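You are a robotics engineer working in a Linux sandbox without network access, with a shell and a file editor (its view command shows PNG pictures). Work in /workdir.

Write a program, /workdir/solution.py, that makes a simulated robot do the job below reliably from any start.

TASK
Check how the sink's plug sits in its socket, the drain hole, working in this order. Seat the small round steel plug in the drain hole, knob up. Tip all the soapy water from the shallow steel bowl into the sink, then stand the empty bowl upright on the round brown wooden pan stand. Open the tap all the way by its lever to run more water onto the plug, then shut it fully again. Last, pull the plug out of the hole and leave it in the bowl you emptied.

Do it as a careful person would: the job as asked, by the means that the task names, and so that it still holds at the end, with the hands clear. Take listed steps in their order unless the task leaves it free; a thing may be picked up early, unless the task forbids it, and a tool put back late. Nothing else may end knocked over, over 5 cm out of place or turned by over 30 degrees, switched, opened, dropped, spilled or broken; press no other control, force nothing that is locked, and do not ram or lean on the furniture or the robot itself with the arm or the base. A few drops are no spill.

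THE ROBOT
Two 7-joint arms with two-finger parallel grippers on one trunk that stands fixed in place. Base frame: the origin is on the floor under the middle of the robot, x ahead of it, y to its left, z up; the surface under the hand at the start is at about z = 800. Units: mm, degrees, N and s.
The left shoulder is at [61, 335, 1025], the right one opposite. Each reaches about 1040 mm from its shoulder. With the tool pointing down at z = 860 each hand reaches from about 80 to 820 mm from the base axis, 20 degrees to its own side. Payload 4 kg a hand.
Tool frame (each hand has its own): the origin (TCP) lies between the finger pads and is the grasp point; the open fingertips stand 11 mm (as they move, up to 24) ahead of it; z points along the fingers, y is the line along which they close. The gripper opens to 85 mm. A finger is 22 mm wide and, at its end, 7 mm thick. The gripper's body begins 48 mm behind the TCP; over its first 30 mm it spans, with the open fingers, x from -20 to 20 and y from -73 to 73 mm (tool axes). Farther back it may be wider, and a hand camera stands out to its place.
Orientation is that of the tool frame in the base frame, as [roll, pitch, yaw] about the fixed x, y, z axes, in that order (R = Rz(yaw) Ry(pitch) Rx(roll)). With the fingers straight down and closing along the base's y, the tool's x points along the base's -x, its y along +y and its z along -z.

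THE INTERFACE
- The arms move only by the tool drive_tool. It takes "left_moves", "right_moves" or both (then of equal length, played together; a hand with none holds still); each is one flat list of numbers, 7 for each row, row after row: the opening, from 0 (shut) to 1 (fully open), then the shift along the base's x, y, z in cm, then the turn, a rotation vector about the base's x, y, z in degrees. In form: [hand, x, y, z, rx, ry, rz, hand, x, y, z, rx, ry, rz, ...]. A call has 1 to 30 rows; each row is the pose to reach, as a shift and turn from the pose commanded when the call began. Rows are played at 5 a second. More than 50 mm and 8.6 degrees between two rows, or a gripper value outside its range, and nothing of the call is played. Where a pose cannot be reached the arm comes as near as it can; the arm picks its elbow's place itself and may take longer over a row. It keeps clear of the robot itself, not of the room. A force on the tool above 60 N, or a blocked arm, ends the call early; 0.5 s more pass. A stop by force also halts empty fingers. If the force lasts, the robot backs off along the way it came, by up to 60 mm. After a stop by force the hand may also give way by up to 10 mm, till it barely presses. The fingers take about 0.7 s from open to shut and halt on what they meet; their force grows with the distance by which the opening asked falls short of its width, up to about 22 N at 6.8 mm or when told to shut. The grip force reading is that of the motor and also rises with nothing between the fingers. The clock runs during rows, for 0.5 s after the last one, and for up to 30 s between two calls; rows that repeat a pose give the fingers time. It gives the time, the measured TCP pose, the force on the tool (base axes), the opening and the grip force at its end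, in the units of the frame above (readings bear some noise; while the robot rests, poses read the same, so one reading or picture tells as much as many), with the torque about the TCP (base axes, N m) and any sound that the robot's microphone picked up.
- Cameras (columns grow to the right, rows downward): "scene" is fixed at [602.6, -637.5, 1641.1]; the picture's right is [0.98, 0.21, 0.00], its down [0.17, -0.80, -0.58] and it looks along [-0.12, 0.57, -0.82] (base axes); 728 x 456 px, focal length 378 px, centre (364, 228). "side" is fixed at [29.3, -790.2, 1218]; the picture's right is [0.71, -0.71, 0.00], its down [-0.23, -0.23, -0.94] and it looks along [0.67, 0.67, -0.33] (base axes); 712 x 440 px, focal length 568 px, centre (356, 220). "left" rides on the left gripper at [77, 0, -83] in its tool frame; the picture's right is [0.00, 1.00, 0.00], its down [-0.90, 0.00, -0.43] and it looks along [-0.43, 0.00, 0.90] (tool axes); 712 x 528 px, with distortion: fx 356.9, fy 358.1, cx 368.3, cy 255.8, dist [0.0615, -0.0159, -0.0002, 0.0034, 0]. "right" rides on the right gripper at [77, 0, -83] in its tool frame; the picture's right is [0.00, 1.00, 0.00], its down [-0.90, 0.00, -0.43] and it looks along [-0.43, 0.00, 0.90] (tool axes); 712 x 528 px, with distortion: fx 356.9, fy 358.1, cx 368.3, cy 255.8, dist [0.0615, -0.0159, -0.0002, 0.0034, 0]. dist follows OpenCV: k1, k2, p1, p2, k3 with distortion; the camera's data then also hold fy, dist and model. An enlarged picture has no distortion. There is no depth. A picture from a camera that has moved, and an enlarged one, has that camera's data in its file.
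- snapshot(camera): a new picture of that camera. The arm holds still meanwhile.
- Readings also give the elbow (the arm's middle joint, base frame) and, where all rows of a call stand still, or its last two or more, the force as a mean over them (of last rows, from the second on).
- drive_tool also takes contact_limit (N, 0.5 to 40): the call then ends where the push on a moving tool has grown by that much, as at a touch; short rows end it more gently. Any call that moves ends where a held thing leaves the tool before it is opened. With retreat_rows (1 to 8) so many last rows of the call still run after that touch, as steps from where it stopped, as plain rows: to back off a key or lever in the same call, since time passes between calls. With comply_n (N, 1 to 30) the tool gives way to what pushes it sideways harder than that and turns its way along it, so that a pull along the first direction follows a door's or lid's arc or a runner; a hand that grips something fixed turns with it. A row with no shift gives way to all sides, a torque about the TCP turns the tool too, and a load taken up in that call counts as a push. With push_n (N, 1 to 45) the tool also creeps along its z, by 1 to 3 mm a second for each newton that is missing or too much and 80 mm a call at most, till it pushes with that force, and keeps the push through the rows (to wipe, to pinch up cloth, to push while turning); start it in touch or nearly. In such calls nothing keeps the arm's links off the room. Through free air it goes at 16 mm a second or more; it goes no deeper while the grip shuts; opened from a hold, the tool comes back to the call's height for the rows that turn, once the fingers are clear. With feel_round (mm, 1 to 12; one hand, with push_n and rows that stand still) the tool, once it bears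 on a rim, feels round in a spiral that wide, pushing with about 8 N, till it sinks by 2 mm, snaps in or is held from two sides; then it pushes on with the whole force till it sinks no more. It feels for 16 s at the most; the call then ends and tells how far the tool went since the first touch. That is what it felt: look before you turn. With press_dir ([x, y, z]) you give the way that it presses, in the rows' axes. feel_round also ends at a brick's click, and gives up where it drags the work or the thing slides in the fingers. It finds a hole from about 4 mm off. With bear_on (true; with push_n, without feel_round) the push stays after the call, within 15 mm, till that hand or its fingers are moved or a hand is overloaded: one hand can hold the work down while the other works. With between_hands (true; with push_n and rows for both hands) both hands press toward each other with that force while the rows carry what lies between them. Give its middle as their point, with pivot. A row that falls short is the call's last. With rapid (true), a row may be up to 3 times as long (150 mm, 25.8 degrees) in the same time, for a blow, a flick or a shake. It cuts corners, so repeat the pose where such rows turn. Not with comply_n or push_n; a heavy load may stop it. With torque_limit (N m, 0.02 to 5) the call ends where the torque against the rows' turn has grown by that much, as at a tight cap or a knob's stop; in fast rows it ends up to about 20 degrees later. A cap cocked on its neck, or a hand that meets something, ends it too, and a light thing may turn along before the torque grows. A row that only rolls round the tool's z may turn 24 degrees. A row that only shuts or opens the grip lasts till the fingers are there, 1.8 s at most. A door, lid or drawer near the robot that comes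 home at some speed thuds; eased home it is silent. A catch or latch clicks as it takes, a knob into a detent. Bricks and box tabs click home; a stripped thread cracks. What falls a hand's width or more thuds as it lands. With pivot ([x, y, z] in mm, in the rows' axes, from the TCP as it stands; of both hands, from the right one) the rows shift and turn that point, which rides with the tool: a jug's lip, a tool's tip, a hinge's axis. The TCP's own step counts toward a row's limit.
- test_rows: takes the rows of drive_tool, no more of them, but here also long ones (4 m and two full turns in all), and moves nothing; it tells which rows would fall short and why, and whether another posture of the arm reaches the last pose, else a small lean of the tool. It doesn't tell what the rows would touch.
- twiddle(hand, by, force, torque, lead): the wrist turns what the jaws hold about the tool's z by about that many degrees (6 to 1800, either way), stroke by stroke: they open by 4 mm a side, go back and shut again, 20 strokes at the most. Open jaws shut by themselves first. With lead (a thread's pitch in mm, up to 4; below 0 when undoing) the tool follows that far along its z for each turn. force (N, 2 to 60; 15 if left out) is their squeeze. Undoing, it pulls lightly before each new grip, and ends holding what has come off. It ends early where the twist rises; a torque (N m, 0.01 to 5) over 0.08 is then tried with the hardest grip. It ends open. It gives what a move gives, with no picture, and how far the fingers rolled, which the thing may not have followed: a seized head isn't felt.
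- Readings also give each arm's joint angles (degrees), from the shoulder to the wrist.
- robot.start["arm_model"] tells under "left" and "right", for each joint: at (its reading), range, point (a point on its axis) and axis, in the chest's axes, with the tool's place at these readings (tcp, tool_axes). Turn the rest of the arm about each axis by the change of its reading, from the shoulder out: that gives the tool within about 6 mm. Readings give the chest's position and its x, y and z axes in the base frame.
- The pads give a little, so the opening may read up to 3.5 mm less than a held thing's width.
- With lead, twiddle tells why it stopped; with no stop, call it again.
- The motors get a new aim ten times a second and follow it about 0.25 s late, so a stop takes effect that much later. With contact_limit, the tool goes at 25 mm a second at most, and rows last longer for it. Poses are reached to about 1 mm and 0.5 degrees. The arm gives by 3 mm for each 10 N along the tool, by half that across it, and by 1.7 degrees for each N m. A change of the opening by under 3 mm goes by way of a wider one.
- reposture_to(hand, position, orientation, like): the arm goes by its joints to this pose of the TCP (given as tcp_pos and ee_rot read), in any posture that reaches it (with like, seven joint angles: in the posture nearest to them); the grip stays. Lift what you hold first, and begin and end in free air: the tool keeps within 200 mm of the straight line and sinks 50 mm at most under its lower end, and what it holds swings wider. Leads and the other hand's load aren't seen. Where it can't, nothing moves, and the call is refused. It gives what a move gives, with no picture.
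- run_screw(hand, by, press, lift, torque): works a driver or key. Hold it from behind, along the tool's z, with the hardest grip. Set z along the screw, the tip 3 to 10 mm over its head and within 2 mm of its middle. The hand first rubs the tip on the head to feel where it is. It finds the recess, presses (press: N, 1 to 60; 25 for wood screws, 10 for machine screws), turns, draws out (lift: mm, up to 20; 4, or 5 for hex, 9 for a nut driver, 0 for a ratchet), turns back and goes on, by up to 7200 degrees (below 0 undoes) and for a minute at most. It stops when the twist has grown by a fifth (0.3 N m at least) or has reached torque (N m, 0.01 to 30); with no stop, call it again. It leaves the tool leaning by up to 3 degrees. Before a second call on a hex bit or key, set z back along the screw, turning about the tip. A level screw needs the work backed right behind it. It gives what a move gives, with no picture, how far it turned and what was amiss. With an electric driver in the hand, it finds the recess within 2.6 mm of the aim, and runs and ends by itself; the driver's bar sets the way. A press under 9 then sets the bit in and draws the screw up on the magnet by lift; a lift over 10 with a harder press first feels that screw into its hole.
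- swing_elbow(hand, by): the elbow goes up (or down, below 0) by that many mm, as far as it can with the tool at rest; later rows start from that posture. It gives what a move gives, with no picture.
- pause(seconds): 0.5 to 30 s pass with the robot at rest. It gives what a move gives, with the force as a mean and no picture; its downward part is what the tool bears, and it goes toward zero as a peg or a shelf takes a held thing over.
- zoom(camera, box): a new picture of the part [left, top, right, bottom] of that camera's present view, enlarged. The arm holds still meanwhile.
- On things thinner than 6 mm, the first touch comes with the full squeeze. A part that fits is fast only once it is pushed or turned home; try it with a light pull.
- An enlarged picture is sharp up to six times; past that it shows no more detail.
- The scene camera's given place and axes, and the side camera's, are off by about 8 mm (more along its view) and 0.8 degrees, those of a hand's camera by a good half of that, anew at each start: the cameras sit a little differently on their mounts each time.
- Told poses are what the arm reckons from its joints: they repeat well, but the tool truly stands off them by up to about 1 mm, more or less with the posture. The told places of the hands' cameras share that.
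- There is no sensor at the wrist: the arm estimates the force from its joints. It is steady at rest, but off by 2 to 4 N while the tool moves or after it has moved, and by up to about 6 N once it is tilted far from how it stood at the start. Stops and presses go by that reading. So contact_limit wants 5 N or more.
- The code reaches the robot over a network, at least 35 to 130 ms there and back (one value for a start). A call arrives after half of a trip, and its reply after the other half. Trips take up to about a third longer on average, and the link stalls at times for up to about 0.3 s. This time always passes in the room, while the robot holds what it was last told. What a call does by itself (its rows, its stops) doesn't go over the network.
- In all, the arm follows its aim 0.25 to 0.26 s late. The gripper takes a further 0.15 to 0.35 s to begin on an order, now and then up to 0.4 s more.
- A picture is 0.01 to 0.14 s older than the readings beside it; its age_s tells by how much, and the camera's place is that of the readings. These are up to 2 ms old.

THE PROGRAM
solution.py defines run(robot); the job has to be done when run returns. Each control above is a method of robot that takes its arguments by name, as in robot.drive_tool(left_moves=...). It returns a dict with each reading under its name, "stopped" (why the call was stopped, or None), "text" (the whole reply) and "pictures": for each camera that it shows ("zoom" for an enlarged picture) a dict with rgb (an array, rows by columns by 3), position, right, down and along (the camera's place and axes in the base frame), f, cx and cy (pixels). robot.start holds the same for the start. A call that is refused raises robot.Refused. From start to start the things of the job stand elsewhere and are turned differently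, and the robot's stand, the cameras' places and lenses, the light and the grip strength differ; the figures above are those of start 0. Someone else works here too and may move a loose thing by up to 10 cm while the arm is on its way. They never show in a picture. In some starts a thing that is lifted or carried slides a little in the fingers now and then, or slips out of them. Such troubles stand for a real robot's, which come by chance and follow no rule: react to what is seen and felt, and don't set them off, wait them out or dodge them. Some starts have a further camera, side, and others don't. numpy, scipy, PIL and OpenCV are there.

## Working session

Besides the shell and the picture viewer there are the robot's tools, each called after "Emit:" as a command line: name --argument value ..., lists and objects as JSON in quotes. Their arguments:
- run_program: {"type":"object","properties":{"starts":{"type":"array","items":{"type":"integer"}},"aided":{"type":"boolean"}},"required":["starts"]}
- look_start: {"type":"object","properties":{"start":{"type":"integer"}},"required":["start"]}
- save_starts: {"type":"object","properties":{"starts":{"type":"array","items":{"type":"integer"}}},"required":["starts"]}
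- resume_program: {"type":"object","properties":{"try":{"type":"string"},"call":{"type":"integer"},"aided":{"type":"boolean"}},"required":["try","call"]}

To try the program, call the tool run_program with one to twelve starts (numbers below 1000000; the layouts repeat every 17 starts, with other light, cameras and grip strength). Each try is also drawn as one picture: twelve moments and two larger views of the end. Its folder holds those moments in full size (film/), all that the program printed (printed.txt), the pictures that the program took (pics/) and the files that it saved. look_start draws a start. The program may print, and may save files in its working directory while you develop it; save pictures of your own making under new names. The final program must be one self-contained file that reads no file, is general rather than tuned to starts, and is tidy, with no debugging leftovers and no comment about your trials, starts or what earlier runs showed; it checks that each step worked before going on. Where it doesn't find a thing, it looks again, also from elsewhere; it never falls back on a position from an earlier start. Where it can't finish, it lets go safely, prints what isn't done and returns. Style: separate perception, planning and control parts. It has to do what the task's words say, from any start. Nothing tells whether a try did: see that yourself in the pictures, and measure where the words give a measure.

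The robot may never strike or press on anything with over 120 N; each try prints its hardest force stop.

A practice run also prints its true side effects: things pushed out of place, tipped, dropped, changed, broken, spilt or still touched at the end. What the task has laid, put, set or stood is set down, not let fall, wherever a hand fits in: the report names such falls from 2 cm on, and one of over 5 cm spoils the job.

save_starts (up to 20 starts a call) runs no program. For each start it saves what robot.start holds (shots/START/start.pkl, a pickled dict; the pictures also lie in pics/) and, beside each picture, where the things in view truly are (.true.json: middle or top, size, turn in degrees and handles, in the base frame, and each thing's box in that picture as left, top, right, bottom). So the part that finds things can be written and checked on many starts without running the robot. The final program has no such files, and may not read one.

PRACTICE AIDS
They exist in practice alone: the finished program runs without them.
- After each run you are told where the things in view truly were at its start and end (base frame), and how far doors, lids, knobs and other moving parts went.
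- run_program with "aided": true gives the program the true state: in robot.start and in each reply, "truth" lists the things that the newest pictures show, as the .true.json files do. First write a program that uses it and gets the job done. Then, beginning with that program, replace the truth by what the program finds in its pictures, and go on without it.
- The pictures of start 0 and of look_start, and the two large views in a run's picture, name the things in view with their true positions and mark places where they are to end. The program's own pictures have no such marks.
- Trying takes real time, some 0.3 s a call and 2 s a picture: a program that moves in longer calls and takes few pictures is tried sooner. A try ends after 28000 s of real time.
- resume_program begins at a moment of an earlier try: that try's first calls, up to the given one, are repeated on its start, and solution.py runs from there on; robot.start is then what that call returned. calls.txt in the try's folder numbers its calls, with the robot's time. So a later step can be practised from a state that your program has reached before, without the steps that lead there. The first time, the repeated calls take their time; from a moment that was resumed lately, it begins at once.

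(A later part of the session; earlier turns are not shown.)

```bash
cd /workdir; sed -n 1,330p src/4_job.py
```

```text
LANDING, TOUCH, LEVER_STOP = 5.0, 8.0, 15.0     # N at which a guarded move ends


@dataclass(frozen=True)
class Hold:
    """How the fingers take a thing."""
    name: str
    opening: float
    least: float                        # widths between which they hold it
    most: float
    short: float                        # how far short of the grip pose they may come to bear


KNOB = Hold("plug", 44.0, 14.0, 26.0, 4.0)
RIM = Hold("bowl", 36.0, 2.0, 14.0, 14.0)
DISC = Hold("plug", FULL_OPENING, 58.0, 72.0, 4.0)
ROD = Hold("lever", 40.0, 7.0, 17.0, 4.0)


class Hands:
    """Moves that are rehearsed first and checked afterwards, and the care for what is held."""

    def __init__(self, robot):
        link = Link(robot)
        self.arms = {hand: Arm(link, hand) for hand in HANDS}
        self.room = Room(sink_pose([620.0, 0.0, COUNTER_Z - SINK_DEPTH, 0.0]))
        self.planner = Planner(self.arms, self.room)
        self.active = None              # the arm that is away from its rest pose
        self.held, self.trail = None, []
        self.dropped = set()            # the names of things that have slipped out

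    def arm_for(self, place):
        return self.arms["left" if self.room.sink.to_local(place)[1] > 0.0 else "right"]

    def both(self, first):
        return [first, *(arm for arm in self.arms.values() if arm is not first)]

    def move(self, arm, waypoints, speed=180.0, turn_rate=38.0, ignore=()):
        if not self.planner.is_clear(arm, waypoints, ignore):
            self.planner.note_dead_end()
            raise Trouble("the way ahead is not clear")
        if self.held:
            self.trail += [arm.pose, *waypoints[:-1]]
        stopped = arm.glide(waypoints, speed, turn_rate)
        self.check_hold(arm)
        if stopped or length(arm.pose.p - waypoints[-1].p) > 10.0:
            self.planner.note_dead_end()
            raise Trouble(f"the {arm.hand} arm fell short ({stopped})")

    def creep(self, arm, waypoints, force):
        """Take what is held slowly along a way. True if it ended early, at this change of the force on the hand."""
        self.trail.append(arm.pose)
        stopped = arm.press(waypoints, force)
        self.check_hold(arm)
        return stopped

    def choose(self, arm, options, way_of, ignore=()):
        try:
            return self.planner.choose(arm, options, way_of, ignore)
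        except Trouble:
            self.planner.note_dead_end()
            raise

    def move_by_best(self, arm, options, way_of, legs, ignore=(), **pace):
        """Choose among ways, and go the first legs of it. Returns the option."""
        option = self.choose(arm, options, way_of, ignore)
        self.move(arm, way_of(option)[:legs], ignore=ignore, **pace)
        return option

    def swing(self, arm, options, way_of, ignore=()):
        """Choose among ways, and swing the empty hand to where it begins. Returns the option."""
        option, start, joints = self.planner.choose_with_posture(arm, options, way_of, ignore)
        stopped = arm.swing(start, joints)
        if stopped:
            raise Trouble(f"the {arm.hand} arm fell short ({stopped})")
        return option

    def set_out(self, arm, options, way_of, ignore=()):
        """Swing an arm out to work; the other one rests meanwhile."""
        if self.active not in (None, arm):
            self.rest(self.active)
        try:
            return self.swing(arm, options, way_of, ignore)
        except Trouble:
            if self.active is None:
                raise
            self.rest(arm)
            return self.swing(arm, options, way_of, ignore)
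        finally:
            self.active = arm

    def rest_pose(self, arm):
        """High beside the basin, the camera looking down on that side of the counter."""
        return camera_over(self.room.sink.to_world([-70.0, arm.side * 290.0, SINK_DEPTH]), 440.0, -arm.side * 5.0)

    def rest(self, arm):
        """Go to the rest pose, first backing out of wherever the hand is if need be."""
        goal = self.rest_pose(arm)
        if length(arm.pose.p - goal.p) > 5.0 or length(turn_between(arm.pose.R, goal.R)) > 2.0:
            for attempt in range(6):
                try:
                    self.swing(arm, [goal], lambda pose: [pose])
                    break
                except Trouble:
                    self.back_off(arm, attempt)
            else:
                raise Trouble(f"the {arm.hand} arm cannot get clear")
        if arm.width < FULL_OPENING - 5.0:
            arm.grip(FULL_OPENING)
        if self.active is arm:
            self.active = None

    def back_off(self, arm, attempt=0):
        """Draw the hand a little into free room; each further attempt prefers another direction."""
        pose = arm.pose
        back, front, aside = -pose.R[:, 2], np.array([-1.0, 0.0, 0.0]), np.array([0.0, arm.side, 0.0])
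        ways = [70.0 * way / length(way) for way in (UP, back, front, back + aside, aside, UP + aside)]
        self.move_by_best(arm, np.roll(range(len(ways)), -attempt), lambda k: [pose.shifted(ways[k])], 1,
                          ignore=("bowl",), speed=100.0)

    def take(self, arm, grip, hold):
        """Creep to a grip pose and close the fingers on a thing."""
        if not self.planner.is_clear(arm, [grip], ignore=(hold.name,)):
            self.planner.note_dead_end()
            raise Trouble(f"the way to the {hold.name} is not clear")
        if arm.press([grip], TOUCH + 2.0) and length(arm.pose.p - grip.p) > hold.short:
            raise Trouble(f"the fingers met something on their way to the {hold.name}")
        arm.grip(0.0)
        if not hold.least < arm.width < hold.most:
            arm.grip(hold.opening)
            raise Trouble(f"the fingers missed the {hold.name}")
        self.held, self.trail = hold, []

    def check_hold(self, arm):
        if self.held and arm.width < self.held.least:
            name = self.held.name
            self.dropped.add(name)
            self.release(arm)
            raise Trouble(f"the {name} slipped out of the fingers")

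    def release(self, arm):
        hold, self.held = self.held, None
        arm.grip(hold.opening)

    def set_down(self, arm, grip):
        """Lower what is held until it bears, and let go. It may have slid down in the fingers."""
        touched_at = np.inf
        for _ in range(4):
            touched = self.creep(arm, [grip.raised(-18.0)], TOUCH)
            height = arm.pose.p[2] - grip.p[2]
            if not touched:
                raise Trouble(f"there is nothing under the {self.held.name}")
            if height < 4.0 or height > touched_at - 2.0:
                break
            touched_at = height
        self.release(arm)

    def clear_away(self):
        """Take what is held back to where it came from, let go, and rest the arm."""
        arm = self.active
        if arm is None:
            return
        if self.held in (KNOB, DISC, RIM) and self.trail:
            home, *trail = self.trail
            passed = int(np.argmin([length(pose.p - arm.pose.p) for pose in trail])) + 1 if trail else 0
            if passed:
                arm.glide(trail[:passed][::-1], 80.0, 20.0)
            arm.press([Pose(arm.pose.p, home.R).raised(-300.0)], TOUCH)
        if self.held:
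            self.release(arm)
        self.back_off(arm)
        self.rest(arm)


# ======================================================================================
# The job
# ======================================================================================

ATTEMPTS = 10
SEATED = 2.0                            # how near the plug is brought to the drain's middle
ON_STAND = 14.0                         # how far the bowl may be from its place on the stand
FULL_SAG, EMPTY_SAG = 5.0, 3.5          # how far the bowl hangs down from the fingers, in degrees
HANGING_WEIGHT = 3.5                    # N; a full bowl that weighs less on the hand rests on something
WATER_WEIGHT = 2.0                      # N; the least that the tipped bowl should have lost


class Job:
    """The steps. Each looks at how things stand, acts, and raises Trouble unless it worked."""

    def __init__(self, robot):
        self.hands = Hands(robot)
        self.arms, self.room = self.hands.arms, self.hands.room
        self.sink_views = [(hand, View(robot.start["pictures"][hand], NO_SHIFT, arm.pose, arm.width))
                           for hand, arm in self.arms.items()]
        self.survey_headings = cycle((53.0, 45.0, 61.0))
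        self.bowl = self.bowl_home = self.stand = self.bottle = None
        self.bowl_is_empty = self.bowl_is_set = self.tap_was_open = False
        self.lever_angle = 0.0

    @property
    def sink(self):
        return self.room.sink

    # ---- looking around ----

    def survey(self):
        """Find the sink, and by it how the hands' cameras sit."""
        self.place_sink_roughly()
        for arm in self.arms.values():
            self.hands.rest(arm)
            self.sink_views.append((arm.hand, arm.look()))
        if not self.place_sink_roughly():
            raise Trouble("the sink is nowhere to be seen")
        finger_views, heading = [], next(self.survey_headings)
        for arm in self.arms.values():
            self.hands.set_out(arm, headings_near(-arm.side * heading, 15.0),
                               lambda h: [camera_over(self.sink.p, 440.0, h, lean=45.0)])
            finger_views.append((arm.hand, arm.look()))
            self.hands.rest(arm)
        self.sink_views += finger_views
        result = survey_sink(self.sink_views, finger_views, self.sink.p)
        if result is None:
            raise Trouble("the pictures of the sink do not agree")
        self.room.sink, mounts = result
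        for hand, arm in self.arms.items():
            arm.mount = mounts[hand]

    def place_sink_roughly(self):
        drain = rough_sink([view for _, view in self.sink_views[-4:]])
        if drain is not None:
            self.room.sink = sink_pose([*drain, 0.0])
        return drain is not None

    def rest_view(self, arm):
        self.hands.rest(arm)
        view = arm.look()
        bottle = bottle_on_counter(view, self.sink)
        if bottle is not None:
            self.bottle = bottle
            self.room.put("bottle", bottle, BOTTLE_R, BOTTLE_H)
        return view

    def rest_views(self, arm):
        yield self.rest_view(arm)

    def views_over(self, arm, places, height=400.0):
        """Views from above these places, as far as the arm gets there."""
        for place in places:
            try:
                self.hands.set_out(arm, headings_near(0.0, 90.0, 30.0), lambda h: [camera_over(place, height, h)])
            except Trouble:
                continue
            yield arm.look()

    def counter_views(self, arm):
        spots = [(-230.0, 330.0, SINK_DEPTH), (60.0, 340.0, SINK_DEPTH), (-80.0, 440.0, SINK_DEPTH)]
        return self.views_over(arm, self.sink.to_world(np.array(spots) * [1, arm.side, 1]))

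    def basin_views(self, arm):
        spots = [(-150.0, 130.0, 0.0), (0.0, 160.0, 0.0), (-110.0, 20.0, 0.0)]
        return self.views_over(arm, self.sink.to_world(np.array(spots) * [1, arm.side, 1]))

    def drain_views(self, arm):
        self.hands.set_out(arm, self.drain_headings(arm), lambda heading: plug_way(self.sink.p, heading, 1.0))
        yield arm.look()

    def bowl_views(self, arm):
        return self.views_over(arm, [] if self.bowl is None else [self.bowl], 290.0)

    def drain_headings(self, arm):
        return headings_near(bearing(self.sink.p - arm.model.shoulder) - 5.0 * arm.side, 30.0, 10.0)

    def look_for(self, name, find, first_arm, *sources):
        """Go through these kinds of views, with one hand and then with the other, until a thing is found."""
        for arm in self.hands.both(first_arm):
            for view in chain.from_iterable(source(arm) for source in sources):
                place = find(view)
                if place is not None:
                    return place
        raise Trouble(f"the {name} is nowhere to be seen")

    # ---- the plug ----

    def spot_plug(self, view):
        plug = plug_anywhere(view, self.sink, self.bowl if self.bowl_is_empty else None, self.bottle)
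        under_water = self.tap_was_open and is_close(view, self.sink.p)
        if plug is None and under_water and drain_state(view, self.sink) == "covered":
            return self.sink.p          # soapy water hides the plug, and stands only while the plug is in
        return plug

    def spot_overturned(self, view):
        if "plug" not in self.hands.dropped:
            return None
        return overturned_plug(view, self.sink, self.bowl if self.bowl_is_empty else None)

    def glimpse_plug(self, view):
        """Where the plug lies, whichever way up; or None."""
        overturned = self.spot_overturned(view)
        return self.spot_plug(view) if overturned is None else overturned.place

    def turn_plug(self, plug):
        """Right an overturned plug or, where no hand gets at it for that, lay it down handier."""
        for grips_of, arm in product((righting_grips, laying_grips), self.hands.both(self.hands.arm_for(plug.place))):
            try:
                grips = self.hands.set_out(arm, list(grips_of(self.sink, arm.side, plug)),
                                           lambda pair: turnover_way(self.sink, arm.side, *pair))
                break
            except Trouble:
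                continue
        else:
            raise Trouble("the plug lies overturned where no hand gets at it")
        _, above, start, lifted, *across, end = turnover_way(self.sink, arm.side, *grips)
        arm.opening = DISC.opening
        self.hands.move(arm, [above], speed=110.0)
        self.hands.take(arm, start, DISC)
        self.hands.move(arm, [lifted], speed=50.0)
        self.hands.move(arm, across, speed=130.0)
        self.hands.set_down(arm, end)

    def take_plug(self, arm, plug, onward):
        """Go to the plug, following it if it is moved, and lift it by its knob.

        onward gives, from the way down, the poses that are to follow. Returns the way down.
        """
        for _ in range(4):
            facing = bearing(plug - arm.model.shoulder) - 5.0 * arm.side
            options = [(heading, slant) for heading in headings_near(facing, 165.0) for slant in (1.0, 0.0)]
            option = self.hands.set_out(arm, options, lambda o: plug_way(plug, *o) + onward(plug_way(plug, *o)))
```

```bash
cd /workdir; sed -n 330,640p src/4_job.py
```

```text
            option = self.hands.set_out(arm, options, lambda o: plug_way(plug, *o) + onward(plug_way(plug, *o)))
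            far, near, *_ = plug_way(plug, *option)
            arm.opening = KNOB.opening
            self.hands.move(arm, [near])
            view = arm.look()
            overturned, seen = self.spot_overturned(view), self.spot_plug(view)
            if overturned is None and seen is not None and length(seen - plug) < 12.0:
                return self.lift_plug(arm, seen, option)
            self.hands.move(arm, [far])
            if overturned is not None:
                self.turn_plug(overturned)
                raise Trouble("the plug lay overturned, and had to be turned first")
            plug = self.glimpse_plug(arm.look()) if seen is None else seen
            if plug is None:
                break
        raise Trouble("the plug is no longer where it was")

    def lift_plug(self, arm, plug, option):
        way = plug_way(plug, *option)
        self.hands.move(arm, [way[2]], speed=90.0)
        self.hands.take(arm, way[3], KNOB)
        self.hands.move(arm, [way[2]], speed=50.0)
        return way

    def seat_plug(self):
        plug = self.look_for("plug", self.glimpse_plug, self.arms["left"],
                             self.rest_views, self.drain_views, self.counter_views, self.basin_views)
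        arm, aim = self.hands.arm_for(plug), self.sink.p
        headings, first = self.drain_headings(arm), 2 if in_basin(self.sink, plug) else 0

        def onward(way):
            least_turn = min(headings, key=lambda h: length(turn_between(way[2].R, hand_axes(h, PLUG_LEAN))))
            return [way[2], *plug_way(aim, least_turn, 1.0)[first:]]

        self.take_plug(arm, plug, onward)
        heading = self.hands.move_by_best(arm, headings, lambda h: plug_way(aim, h, 1.0)[first:], -1, speed=150.0)
        across = turn(z=heading)[:, 1]
        for tolerance in (SEATED, SEATED, 1.5 * SEATED, 2.0 * SEATED):
            far, near, above, grip = plug_way(aim, heading, 1.0)
            self.hands.move(arm, [grip.raised(LIFT_HEIGHT)], speed=50.0)
            self.hands.set_down(arm, grip)
            self.hands.move(arm, [above, near], speed=90.0)
            view = arm.look()
            plug, drain = plug_on_drain(view, self.sink), drain_middle(view, self.sink)
            if plug is None:
                raise Trouble("the plug is not on the drain")
            if flat_distance(plug, drain) < tolerance:
                self.hands.move(arm, [far])
                return self.hands.rest(arm)
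            # The closing fingers centre the plug across, whatever the camera says.
            aim = drain + across * np.dot(aim - plug, across)
            self.lift_plug(arm, plug, (heading, 1.0))
        raise Trouble("the plug does not come to sit in the middle of the drain")

    def keep_plug_seated(self):
        if drain_state(self.rest_view(self.arms["left"]), self.sink) == "open":
            self.seat_plug()

    def stow_plug(self):
        self.place_bowl()
        arm = self.hands.arm_for(self.bowl)
        plug = self.look_for("plug", self.glimpse_plug, arm,
                             self.drain_views, self.rest_views, self.bowl_views, self.basin_views, self.counter_views)
        legs = 3 if in_basin(self.sink, plug) else 1
        way = self.take_plug(arm, plug, lambda down: down[-2::-1][:legs])
        way_up = way[-2::-1][:legs]
        if legs > 1 and arm.side * self.sink.to_local(plug)[1] < -15.0:
            way_up += past_the_spout(self.sink, arm.side, way_up[-1])
        heading = self.hands.move_by_best(arm, headings_near(-10.0 * arm.side, 90.0),
                                          lambda h: way_up + way_into_bowl(way_up[-1], self.bowl, h), -1, speed=160.0)
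        bowl = bowl_at(arm.look(), places_around(self.bowl, 130.0, 5.0))
        if bowl is not None:
            self.note_bowl(bowl)
        _, above, grip = way_into_bowl(arm.pose, self.bowl, heading)
        self.hands.move(arm, [above, grip.raised(LIFT_HEIGHT)], speed=100.0)
        self.hands.set_down(arm, grip)
        self.hands.move(arm, [grip.raised(140.0)], speed=120.0)
        if plug_in_bowl(arm.look(), self.bowl) is None:
            raise Trouble("the plug is not in the bowl")

    # ---- the bowl ----

    def spot_bowl(self, view):
        return bowl_anywhere(view, self.sink, self.stand)

    def note_bowl(self, bowl):
        self.bowl = bowl
        self.room.put("bowl", bowl, BOWL_R, BOWL_H, hollow=True)

    def find_bowl(self):
        self.note_bowl(self.look_for("bowl", self.spot_bowl, self.arms["right"],
                                     self.rest_views, self.bowl_views, self.counter_views, self.basin_views))
        if in_basin(self.sink, self.bowl):
            self.bowl_is_empty = False
        elif self.bowl_home is None:
            self.bowl_home = self.bowl

    def find_stand(self):
        """Look for the stand, unless the bowl covers the place where it was seen."""
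        arm = self.hands.arm_for(self.bowl)
        if self.stand is not None and flat_distance(self.stand, self.bowl) < BOWL_R + STAND_R:
            self.check_stand(self.rest_view(arm))
        else:
            self.stand = self.look_for("stand", lambda view: stand_at(view, counter_places(self.sink, 5.0)), arm,
                                       self.rest_views, self.counter_views)

    def check_stand(self, view):
        stand = stand_beside_bowl(view, self.sink, self.bowl)
        if stand is not None and flat_distance(stand, self.stand) > ON_STAND:
            self.stand = stand

    def take_bowl(self, arm, sag, onward):
        """Go to the bowl, following it if it is moved, and lift it by its wall.

        onward gives, from the heading of the grip, the poses that are to follow. Returns that heading.
        """
        def whole_way(heading):
            way = bowl_way(self.bowl, heading, arm.side, float(in_basin(self.sink, self.bowl)))
            return [*way, way[-1].raised(BOWL_LIFT), *onward(heading)]

        for _ in range(4):
            first = -arm.side * (20.0 if self.bowl_is_empty else 75.0)
            heading = self.hands.set_out(arm, headings_near(first, 165.0), whole_way, ignore=("bowl",))
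            planned, high = self.bowl, arm.pose
            arm.opening = RIM.opening
            self.hands.move(arm, whole_way(heading)[1:2])
            seen = self.spot_bowl(arm.look())
            if seen is not None and length(seen - planned) < 15.0:
                self.note_bowl(seen)
                heading = self.hands.move_by_best(arm, headings_near(heading, 45.0), lambda h: whole_way(h)[2:], 1,
                                                  ignore=("bowl",), speed=90.0)
                self.hands.take(arm, bowl_grip(seen, heading, arm.side), RIM)
                self.room.remove("bowl")
                self.bowl_is_set = False
                self.hands.move(arm, [bowl_grip(seen, heading, arm.side, sag).raised(BOWL_LIFT)], 20.0, 6.0)
                return heading
            self.hands.move(arm, [high], ignore=("bowl",))
            seen = self.spot_bowl(arm.look()) if seen is None else seen
            if seen is None:
                break
            self.note_bowl(seen)
        raise Trouble("the bowl is no longer where it was")

    def put_bowl(self, arm, place, sag, height, headings):
        """Carry the held bowl low to a place, set it down and look at it. Returns the view."""
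        def way_of(heading):
            grip = bowl_grip(place, heading, arm.side, sag)
            above = grip.raised(height)
            return [arm.pose.raised(max(above.p[2] - arm.pose.p[2], 0.0)), above, grip]

        heading = self.hands.move_by_best(arm, headings, way_of, -1, speed=130.0, turn_rate=30.0)
        self.hands.set_down(arm, way_of(heading)[-1])
        self.note_bowl(place)
        self.hands.move(arm, [arm.pose.raised(160.0)], speed=100.0, ignore=("bowl",))
        view = arm.look()
        bowl = self.spot_bowl(view)
        if bowl is None:
            raise Trouble("the bowl does not stand where it was set")
        self.note_bowl(bowl)
        return view

    def fetch_bowl_from_basin(self):
        """Bring a bowl that fell into the basin back to its first place on the counter."""
        arm = self.hands.arm_for(self.bowl_home)

        def way_out(heading):
            return [bowl_grip(foot, heading, arm.side, FULL_SAG)
                    for foot in way_out_of_basin(self.sink, arm.side, self.bowl)]

        heading = self.take_bowl(arm, FULL_SAG, way_out)
        self.hands.move(arm, way_out(heading), speed=120.0)
        self.put_bowl(arm, self.bowl_home, FULL_SAG, CARRY_HEIGHT, headings_near(heading, 90.0))

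    def carry_full_bowl(self, arm, goal):
        """Creep to a pose. A bowl that slides down on to the counter is let go there, not dragged along."""
        for _ in range(6):
            if not self.hands.creep(arm, low_way(arm.pose, goal, self.stand, arm.side, FULL_SAG), LANDING):
                return
            if arm.weigh() < HANGING_WEIGHT:
                break
        foot = bowl_under(arm.pose, arm.side, FULL_SAG)
        drop = UP * (self.stand[2] - foot[2])
        self.hands.set_down(arm, arm.pose.shifted(drop))
        self.note_bowl(foot + drop)
        raise Trouble("the bowl no longer hangs free")

    def pour(self, arm):
        """Lift the bowl and tip it out over the basin; it should come back lighter."""
        def way_of(x):
            return pour_way(self.sink, self.stand, arm.side, x, FULL_SAG)

        self.take_bowl(arm, FULL_SAG, lambda _: way_of(POUR_PLACES[0]))
        way = way_of(self.hands.choose(arm, POUR_PLACES, way_of))
        self.carry_full_bowl(arm, way[0])
        full = arm.weigh()
        for _ in range(2):
            self.hands.move(arm, way[1:], turn_rate=27.0)
            arm.weigh(1.0)
            self.hands.move(arm, [pose.raised(12.0) for pose in way[-2::-1]])
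            if full - arm.weigh() > WATER_WEIGHT:
                break
        self.bowl_is_empty = True

    def place_bowl(self):
        """See to it that the bowl is empty and stands on the stand."""
        for _ in range(4):
            self.find_bowl()
            if in_basin(self.sink, self.bowl) and self.bowl_home is not None:
                self.fetch_bowl_from_basin()
            self.find_stand()
            arm, place = self.hands.arm_for(self.bowl), bowl_place(self.sink, self.stand)
            if self.bowl_is_set and flat_distance(self.bowl, place) < ON_STAND:
                return
            if self.bowl_is_empty:
                self.take_bowl(arm, EMPTY_SAG, lambda _: [])
            else:
                self.keep_plug_seated()
                self.pour(arm)
            view = self.put_bowl(arm, place, EMPTY_SAG, STAND_CLEARANCE, headings_near(-20.0 * arm.side, 90.0))
            self.check_stand(view)
            self.bowl_is_set = True
        raise Trouble("the bowl does not come to stand on the middle of the stand")

    # ---- the tap ----

    def run_tap(self):
        arm, watcher = self.arms["right"], self.arms["left"]

        def way_of(heading):
            grip = lever_grip(self.sink, heading, self.lever_angle)
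            return ([grip.shifted(-grip.R[:, 2] * back) for back in (130.0, 35.0, 0.0)]
                    + [lever_grip(self.sink, heading, angle) for angle in (20.0, 45.0, 20.0, 0.0)])

        if not self.tap_was_open:
            self.keep_plug_seated()
        heading = self.hands.set_out(arm, [35.0, 40.0, 30.0, 25.0, 20.0], way_of)
        arm.opening = ROD.opening
        _, near, grip, *_ = way_of(heading)
        self.hands.move(arm, [near], speed=110.0)
        self.hands.take(arm, grip, ROD)
        try:
            if not self.tap_was_open:
                self.tap_was_open = self.turn_lever(arm, heading, LEVER_TRAVEL)
            running = stream_fit(watcher.look(), self.sink)
        finally:
            is_shut = self.hands.held is ROD and self.turn_lever(arm, heading, 0.0)
        self.hands.release(arm)
        self.hands.move(arm, [arm.pose.shifted(-arm.pose.R[:, 2] * 130.0)], speed=90.0)
        self.hands.rest(arm)
        if not self.tap_was_open:
            raise Trouble("the lever did not go all the way")
        if not is_shut or stream_fit(watcher.look(), self.sink) > max(0.6 * running, 0.3):
            raise Trouble("the tap is not shut")

    def turn_lever(self, arm, heading, goal):
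        """Turn the held lever against its stop at this end. True if it got there.

        The stop is felt or, with a weak grip, shows by the hand getting well ahead of the rod.
        """
        sign = 1.0 if goal > 0.0 else -1.0
        shut = lever_grip(self.sink, heading, 0.0)

        def hand_angle():
            return -float((self.sink.R.T @ turn_between(shut.R, arm.pose.R))[1])

        def arc(end):
            return [lever_grip(self.sink, heading, angle) for angle in np.linspace(hand_angle(), end, 6)[1:]]

        try:
            self.hands.move(arm, arc(goal - 2.0 * sign), turn_rate=28.0)
            for _ in range(3):
                touched = arm.press(arc(goal + 12.0 * sign), LEVER_STOP)
                self.hands.check_hold(arm)
                if sign * (hand_angle() - goal) > (1.0 if touched else 10.0):
                    return True
            return False
        finally:
            self.lever_angle = float(np.clip(hand_angle() - 3.0 * sign, 0.0, LEVER_TRAVEL))


def run(robot):
    job = Job(robot)
    steps = [("find the sink", job.survey),
             ("seat the plug in the drain", job.seat_plug),
             ("tip the bowl out and stand it on the pan stand", job.place_bowl),
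             ("open the tap fully and shut it again", job.run_tap),
             ("pull the plug and leave it in the bowl", job.stow_plug),
             ("leave the bowl on the pan stand, the hands clear", job.place_bowl)]
    failures = 0
    while steps and failures < ATTEMPTS:
        name, step = steps[0]
        try:
            step()
        except Trouble as trouble:
            failures += 1
            print(f"Trouble in the step '{name}': {trouble}")
            try:
                job.hands.clear_away()
            except Trouble as further:
                print(f"While getting clear: {further}")
        else:
            steps, failures = steps[1:], 0
    print("Not done: " + "; ".join(name for name, _ in steps) if steps else "The job is done.")
```

```bash
cd /workdir; for f in hook.py e50.py ovlib.py ovlib2.py t_ov11.py ovruns.txt o.sh; do echo "=== $f"; cat dev/$f; done
```

```text
=== hook.py


# ---- practice hook ----
import pickle, builtins, inspect, time, traceback
_OUT=open('out.txt','w'); _LOG=[]; _T={}; _S={'link':None}
np.set_printoptions(precision=1,suppress=True,linewidth=200)
def _p(*a): builtins.print(f"[{_S['link'].readings['clock'] if _S['link'] else 0:.0f}]",*a,file=_OUT,flush=True)
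def print(*a): _p('!!',*a); builtins.print(*a)
_call=Link.call
def _who():
    return next((f.function for f in inspect.stack(0)[2:] if isinstance(f.frame.f_locals.get('self'),Job)),'')
def call(self,tool,**kw):
    _S['link']=self; o=_call(self,tool,**kw)
    for th in o.get('truth',[]): _T[th['name']]=th
    if tool=='snapshot': _LOG.append((_who(),o['pictures'],{k:v for k,v in self.readings.items() if k not in('pictures','arm_model','truth')},dict(_T)))
    elif o.get('stopped'):
        h='left' if 'left_moves' in kw or kw.get('hand')=='left' else 'right'
        _p('stop' if 'contact_limit' in kw else '!! STOP',_who(),o['stopped'][:130] if 'contact_limit' not in kw else '',o[h+'_tcp_pos'],o[h+'_wrist_force'],o[h+'_grip_width'])
    if 'leant' in o.get('text','') or 'short' in o.get('text',''): _p('!! TEXT',_who(),[l for l in o['text'].split('\n') if 'leant' in l or 'short' in l])
    return o
Link.call=call
def _wrap(name,key=None):
    f=globals()[name]
    def g(*a,**k):
        r=f(*a,**k); t=_T.get(key); e=''
        if t and isinstance(r,np.ndarray):
            c=np.array(t['centre'][:2]+[t['foot_top_z'][0]]) if 'foot_top_z' in t and 'top' not in t else np.array(t['top']); e=f'err {r-c}'+(f' TILT {t["tilt"]}' if t.get('tilt',0)>3 else '')
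        if name=='survey_sink' and r: e=[r[0].p,round(bearing(r[0].R[:,0]),2)]+[np.r_[m.p,turn_between(np.eye(3),m.R)] for m in r[1].values()]; _S['cal']=r; _p(name,*e); return r
        if r is not None or name not in('bottle_on_counter',): _p(name,r,e)
        return r
    globals()[name]=g
for n,k in (('survey_sink',None),('plug_on_counter','plug'),('plug_in_basin','plug'),('plug_in_bowl','plug'),('plug_on_drain','plug'),('drain_middle','kitchen sink plug hole'),('bowl_at','steel bowl of soapy water'),('stand_at','wooden pan stand'),('stand_beside_bowl','wooden pan stand'),('bottle_on_counter','washing-up liquid'),('stream_fit',None),('drain_state',None)): _wrap(n,k)
def _m(cls,name):
    f=getattr(cls,name)
    def g(self,*a,**k):
        t=time.process_time(); r=f(self,*a,**k); (cls is Planner and name!='choose' and isinstance(r[0],Pose)) or _p(name,_who(),str((r[0],r[2]) if name=='choose_with_posture' else r).replace('np.float64','').replace('array',''),f'cpu {time.process_time()-t:.1f}' if cls is Planner else ''); return r
    setattr(cls,name,g)
_m(Planner,'choose'); _m(Planner,'choose_with_posture'); _m(Arm,'weigh'); _m(Job,'turn_lever')
_run=run
def run(robot):
    for th in robot.start.get('truth',[]): _T[th['name']]=th
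    _LOG.append(('start',robot.start['pictures'],{k:v for k,v in robot.start.items() if k!='pictures'},dict(_T)))
    try: _run(robot)
    except Exception: _p('!! CRASH',traceback.format_exc()); raise
    finally:
        pickle.dump([(t,{c:{k:v for k,v in p.items() if k!='rgb'}|{'png':cv2.imencode('.png',p['rgb'])[1]} for c,p in P.items()},o,T) for t,P,o,T in _LOG],open('log.pkl','wb'))
        if 'cal' in _S: pickle.dump((np.r_[_S['cal'][0].p,bearing(_S['cal'][0].R[:,0])],{h:np.r_[m.p,turn_between(np.eye(3),m.R)] for h,m in _S['cal'][1].items()}),open('cal.pkl','wb'))
_swing=Arm.swing
def _sw(self,pose,joints):
    r=_swing(self,pose,joints)
    if np.abs(self.joints-joints).max()>3: _p('DEV swing',_who(),joints,self.joints)
    return r
Arm.swing=_sw
_glide=Arm.glide
def _gl(self,waypoints,*a):
    q0=self.joints; Q=self.model.follow(q0,subdivide(self.pose,waypoints,15.,3.5)); r=_glide(self,waypoints,*a)
    if Q is not None and not r and np.abs(self.joints-Q[-1]).max()>4: _p('DEV glide',_who(),q0,Q[-1],self.joints)
    return r
Arm.glide=_gl
_cfb=Job.carry_full_bowl
def _cf(self,arm,goal):
    def rep(tag):
        if _T:
            _call(arm.link,'snapshot',camera='scene'); t=next((t for t in arm.link.readings.get('truth',[]) if 'soapy' in t['name']),None)
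            if t: _p('BOWL',tag,t['centre'],t['tilt'],t['foot_top_z'],arm.pose.p,arm.width,arm._read('finger_force'))
    rep('lifted')
    try: return _cfb(self,arm,goal)
    finally: rep('carried')
Job.carry_full_bowl=_cf
=== e50.py

def _truth(job):
    _T.pop('plug',None)
    for cam in ('scene','left','right'):
        _call(job.arms['left'].link,'snapshot',camera=cam)
        t=next((t for t in job.arms['left'].link.readings.get('truth',[]) if t['name']=='plug'),None)
        if t: _T['plug']=t; return t
def _true_plug(job):
    t=_truth(job)
    if t is None: _p('TRUTH none'); return None
    c=np.array(t['centre'],float); d=np.array(t['handles'][0])-c
    _p('TRUTH',c-job.sink.p,'tilt',t['tilt'],'az',round(bearing(d)))
    floor=630. if c[2]<700 else 800.
    if t['tilt']<20: return np.r_[c[:2],floor]
    if t['tilt']>170: return OverturnedPlug(np.r_[c[:2],floor],0.,ON_KNOB)
    return OverturnedPlug(np.r_[c[:2]-8.8*d[:2]/length(d[:2]),floor],bearing(d),SLOPING)
def _drop(job,plug,rng):
    H=job.hands; arm=H.arm_for(plug); s=arm.side
    def way(o):
        axes=hand_axes(o[0],o[1]); g=Pose(plug+UP*KNOB_Z-axes@np.array([0,0,14.]),axes); return [g.shifted(100*(UP-axes[:,2])),g.raised(30),g]
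    for arm in H.both(arm):
        try: o=H.set_out(arm,[(h,l) for l in (-10,0,-20,15) for h in headings_near(-arm.side*60,150,30)],way); break
        except Trouble: pass
    s=arm.side
    w=way(o); arm.opening=KNOB.opening; H.move(arm,w[1:2]); H.take(arm,w[2],KNOB); H.move(arm,[w[1],w[0]])
    P=job.sink.to_world([rng.uniform(-110,0),-s*rng.uniform(20,130),SINK_DEPTH+rng.uniform(30,70)])
    H.swing(arm,[(h,l) for l in (100,90,80) for h in (-s*70,-s*85,-s*55)],lambda o:[Pose(P,hand_axes(*o))])
    H.release(arm); arm.weigh(1.); H.rest(arm)
def _run(robot):
    job=Job(robot); job.survey(); job.seat_plug(); rng=np.random.default_rng(int(job.arms['left'].joints[0]*1000)%1000)
    for k in range(14):
        plug=_true_plug(job)
        if plug is None: break
        try:
            if isinstance(plug,OverturnedPlug):
                for arm in job.hands.both(job.hands.arm_for(plug.place))[:1]:
                    for v in chain(job.drain_views(arm),job.views_over(arm,[plug.place,plug.place+[-90,70,0],plug.place+[-90,-70,0]],300.)): pass
                job.turn_plug(plug); job.hands.rest(job.hands.active)
            else: _drop(job,plug,rng)
        except Trouble as t:
            print(t); job.hands.clear_away()
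            if 'no hand' in str(t): break
    _true_plug(job)
_take=Hands.take
def _tk(self,arm,grip,hold):
    try: _take(self,arm,grip,hold)
    finally: _p('TAKE',hold.name,arm.hand,arm.width,arm.pose.p-grip.p)
Hands.take=_tk
_sd=Hands.set_down
def _sdn(self,arm,grip):
    _p('SETDOWN from',arm.pose.p-grip.p,arm.width)
    if self.held is DISC: _call(arm.link,'snapshot',camera='scene'); _p('  in hand',[(t['centre'],t['tilt']) for t in arm.link.readings['truth'] if t['name']=='plug'])
    _sd(self,arm,grip); _p('SETDOWN at',arm.pose.p-grip.p)
Hands.set_down=_sdn
=== ovlib.py
from lg import *
import json
SLOPE=41.0
def lying(place,heading,slope):
    return Pose(place+UP*(22.0 if slope else 27.0),turn(z=heading)@turn(y=180.0-slope))
RIMO=circle(PLUG_R,0.0,48,layer='lines')
HOLE=circle(4.5,7.0,12,bright_inside=False)
def fits(views,shape,places,h,s,blur,seen=0.7):
    return search(views,[o.at(lying(np.zeros(3),h,s)) for o in shape],places,blur,seen)
def find(views,places,shape=(RIMO,HOLE),coarse=(RIMO,),N=5):
    atts=[(0.,0.)]+[(h,SLOPE) for h in np.arange(0.,360,30)]
    C=[]
    for h,s in atts:
        f=fits(views,coarse,places,h,s,4.0); C.append((f.max(),places[np.argmax(f)],h,s))
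    C.sort(key=lambda c:-c[0]); out=[]
    for f0,p,h,s in C[:N]:
        near=places_around(p,5.,1.); best=None
        for hh in (h+np.arange(-18,19,6.) if s else [h]):
            f=fits(views,shape,near,hh,s,1.8)
            if best is None or f.max()>best[0]: best=(f.max(),near[np.argmax(f)],hh%360,s,f0)
        out.append(best)
    out.sort(key=lambda c:-c[0]); return out
def cal(run,st):
    s,m=pk(f'/workdir/runs/{run:03d}_start{st}/cal.pkl'); return sink_pose(s),{h:small_pose(x) for h,x in m.items()}
def v149(n):
    f='/workdir/runs/044_start149/pics/'+n; j=json.load(open(f+'.json')); j['rgb']=cv2.imread(f+'.png')[:,:,::-1]
    v=View(j); CAM=Pose(np.array([77.,0,-83]),np.array([[0,1,0],[-.9026,0,-.4305],[-.4305,0,.9026]]).T)
    tool=v.told@Pose(-CAM.R.T@CAM.p,CAM.R.T); v=View(j,NO_SHIFT,tool,85.); v.rgb=j['rgb']; return v
def nodrain(v,sink):
    return v.without(circle(DRAIN_FLANGE_R+4,0.,24).at(sink).points)
def show(o): return ' | '.join(f'{f:.2f}({f0:.2f}) {p[:2]} {h:.0f}/{s:.0f}' for f,p,h,s,f0 in o[:3])
=== ovlib2.py
from ovlib import *
def truth_of(T,sink):
    t=T.get('plug')
    if not t or t['tilt']<100: return None
    c=np.array(t['centre'],float); d=np.array(t['handles'][0])-c
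    if t['tilt']>170: return OverturnedPlug(np.r_[c[:2],sink.p[2]],0.,ON_KNOB)
    return OverturnedPlug(np.r_[c[:2]-8.8*d[:2]/length(d[:2]),sink.p[2]],bearing(d),SLOPING)
def groups():
    out=[]
    for run,st in ((45,0),(45,3),(19,6),(19,12))+tuple(eval(open('/workdir/dev/ovruns.txt').read())):
        L=log(run,st); sink,M=cal(run,st); last=None
        for k,e in enumerate(L):
            cam=list(e[1])[0]; t=truth_of(e[3],sink)
            if cam not in HANDS or t is None or (run!=19 and e[0] not in('drain_views','views_over')): continue
            v=V(e,cam,M[cam]); v.name=f'{run}/{st}/{k}'
            if length(v.camera.p-t.place)>CLOSE_VIEW: continue
            if last is None or length(last.place-t.place)>3 or abs(last.heading-t.heading)>10: out.append((sink,t,[]))
            last=t; out[-1][2].append(v)
    return out
def shape_of(plug): return [o.at(plug.pose) for o in UNDERSIDE_SHAPE]
def holes(views,places,n=5):
    f=search(views,[circle(HOLE_R,17.5,16,bright_inside=False)],places,3.0,0.75); out=[]
    for _ in range(n):
        p=places[np.argmax(f)]; out.append((f.max(),p)); f=np.where(beyond(places,p,15.),f,-1)
    return out
def fit_at(views,hole,h,tilt):
    def plug_of(n): return OverturnedPlug(np.r_[n[:2],hole[2]],n[2],tilt)
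    g=hole-turn(z=h)[:,0]*HOLE_Z*np.sin(np.radians(tilt))
    n,sup=fit_outlines(lambda n:[(v,o) for v in views for o in shape_of(plug_of(n))],[*g[:2],h],[3,3,20],(4.,2.5,1.5))
    p=plug_of(n); on,seen=np.sum(sup,axis=0)
    z=np.zeros((1,3)); S=shape_of(p)
    return p,on/max(seen,40),search(views,S[:1],z,1.2,.6)[0],search(views,S[1:],z,1.5,.6)[0]
=== t_ov11.py
from ovlib2 import *
import lib,time,os
lib.UNDERSIDE_FIT=-9
last={}
_f=lib.fit_underside
def fu(*a):
    r=_f(*a)
    if r[1]>last.get('f',-9): last['f']=r[1]
    return r
lib.fit_underside=fu
def det(v,sink,bowl=None):
    last.clear(); t=time.time(); p=lib.overturned_plug(v,sink,bowl); return p,last['f'],time.time()-t
if __name__=='__main__':
  if sys.argv[1]=='pos':
    for sink,t,vs in groups():
      for v in vs:
        p,f,dt=det(v,sink)
        print(v.name,v.tag,f'd{length(v.camera.p-t.place):.0f} F{f:.2f} tilt {p.tilt:.0f}/{t.tilt:.0f} err {flat_distance(p.place,t.place):.0f} {(p.heading-t.heading+180)%360-180:.0f} {dt:.1f}s',flush=True)
  else:
    for d in sorted(sum((glob.glob('/workdir/runs/'+g+'_start*') for g in sys.argv[2].split(',')),[])):
      run,st=int(d.split('/')[-1][:3]),int(d.split('start')[1])
      if not os.path.exists(d+'/cal.pkl'): continue
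      L=log(run,st); sink,M=cal(run,st)
      for k,e in enumerate(L):
        cam=list(e[1])[0]
        if cam not in HANDS or e[0] not in sys.argv[3].split(','): continue
        t=e[3].get('plug')
        if t and t['tilt']>20: continue
        v=V(e,cam,M[cam]); p,f,dt=det(v,sink)
        print(f'F{f:.2f} {run}/{st}/{k}',e[0],p.tilt,(p.place-sink.p),None if not t else round(flat_distance(p.place,np.array(t['centre']))),flush=True)
=== ovruns.txt
[]
=== o.sh
# o.sh RUN [grep pattern]
for d in /workdir/runs/$(printf %03d $1)_start*; do echo "== $d"; if [ -n "$2" ]; then grep -E "$2" $d/out.txt | cut -c1-230; else cut -c1-230 $d/out.txt; fi; done
```

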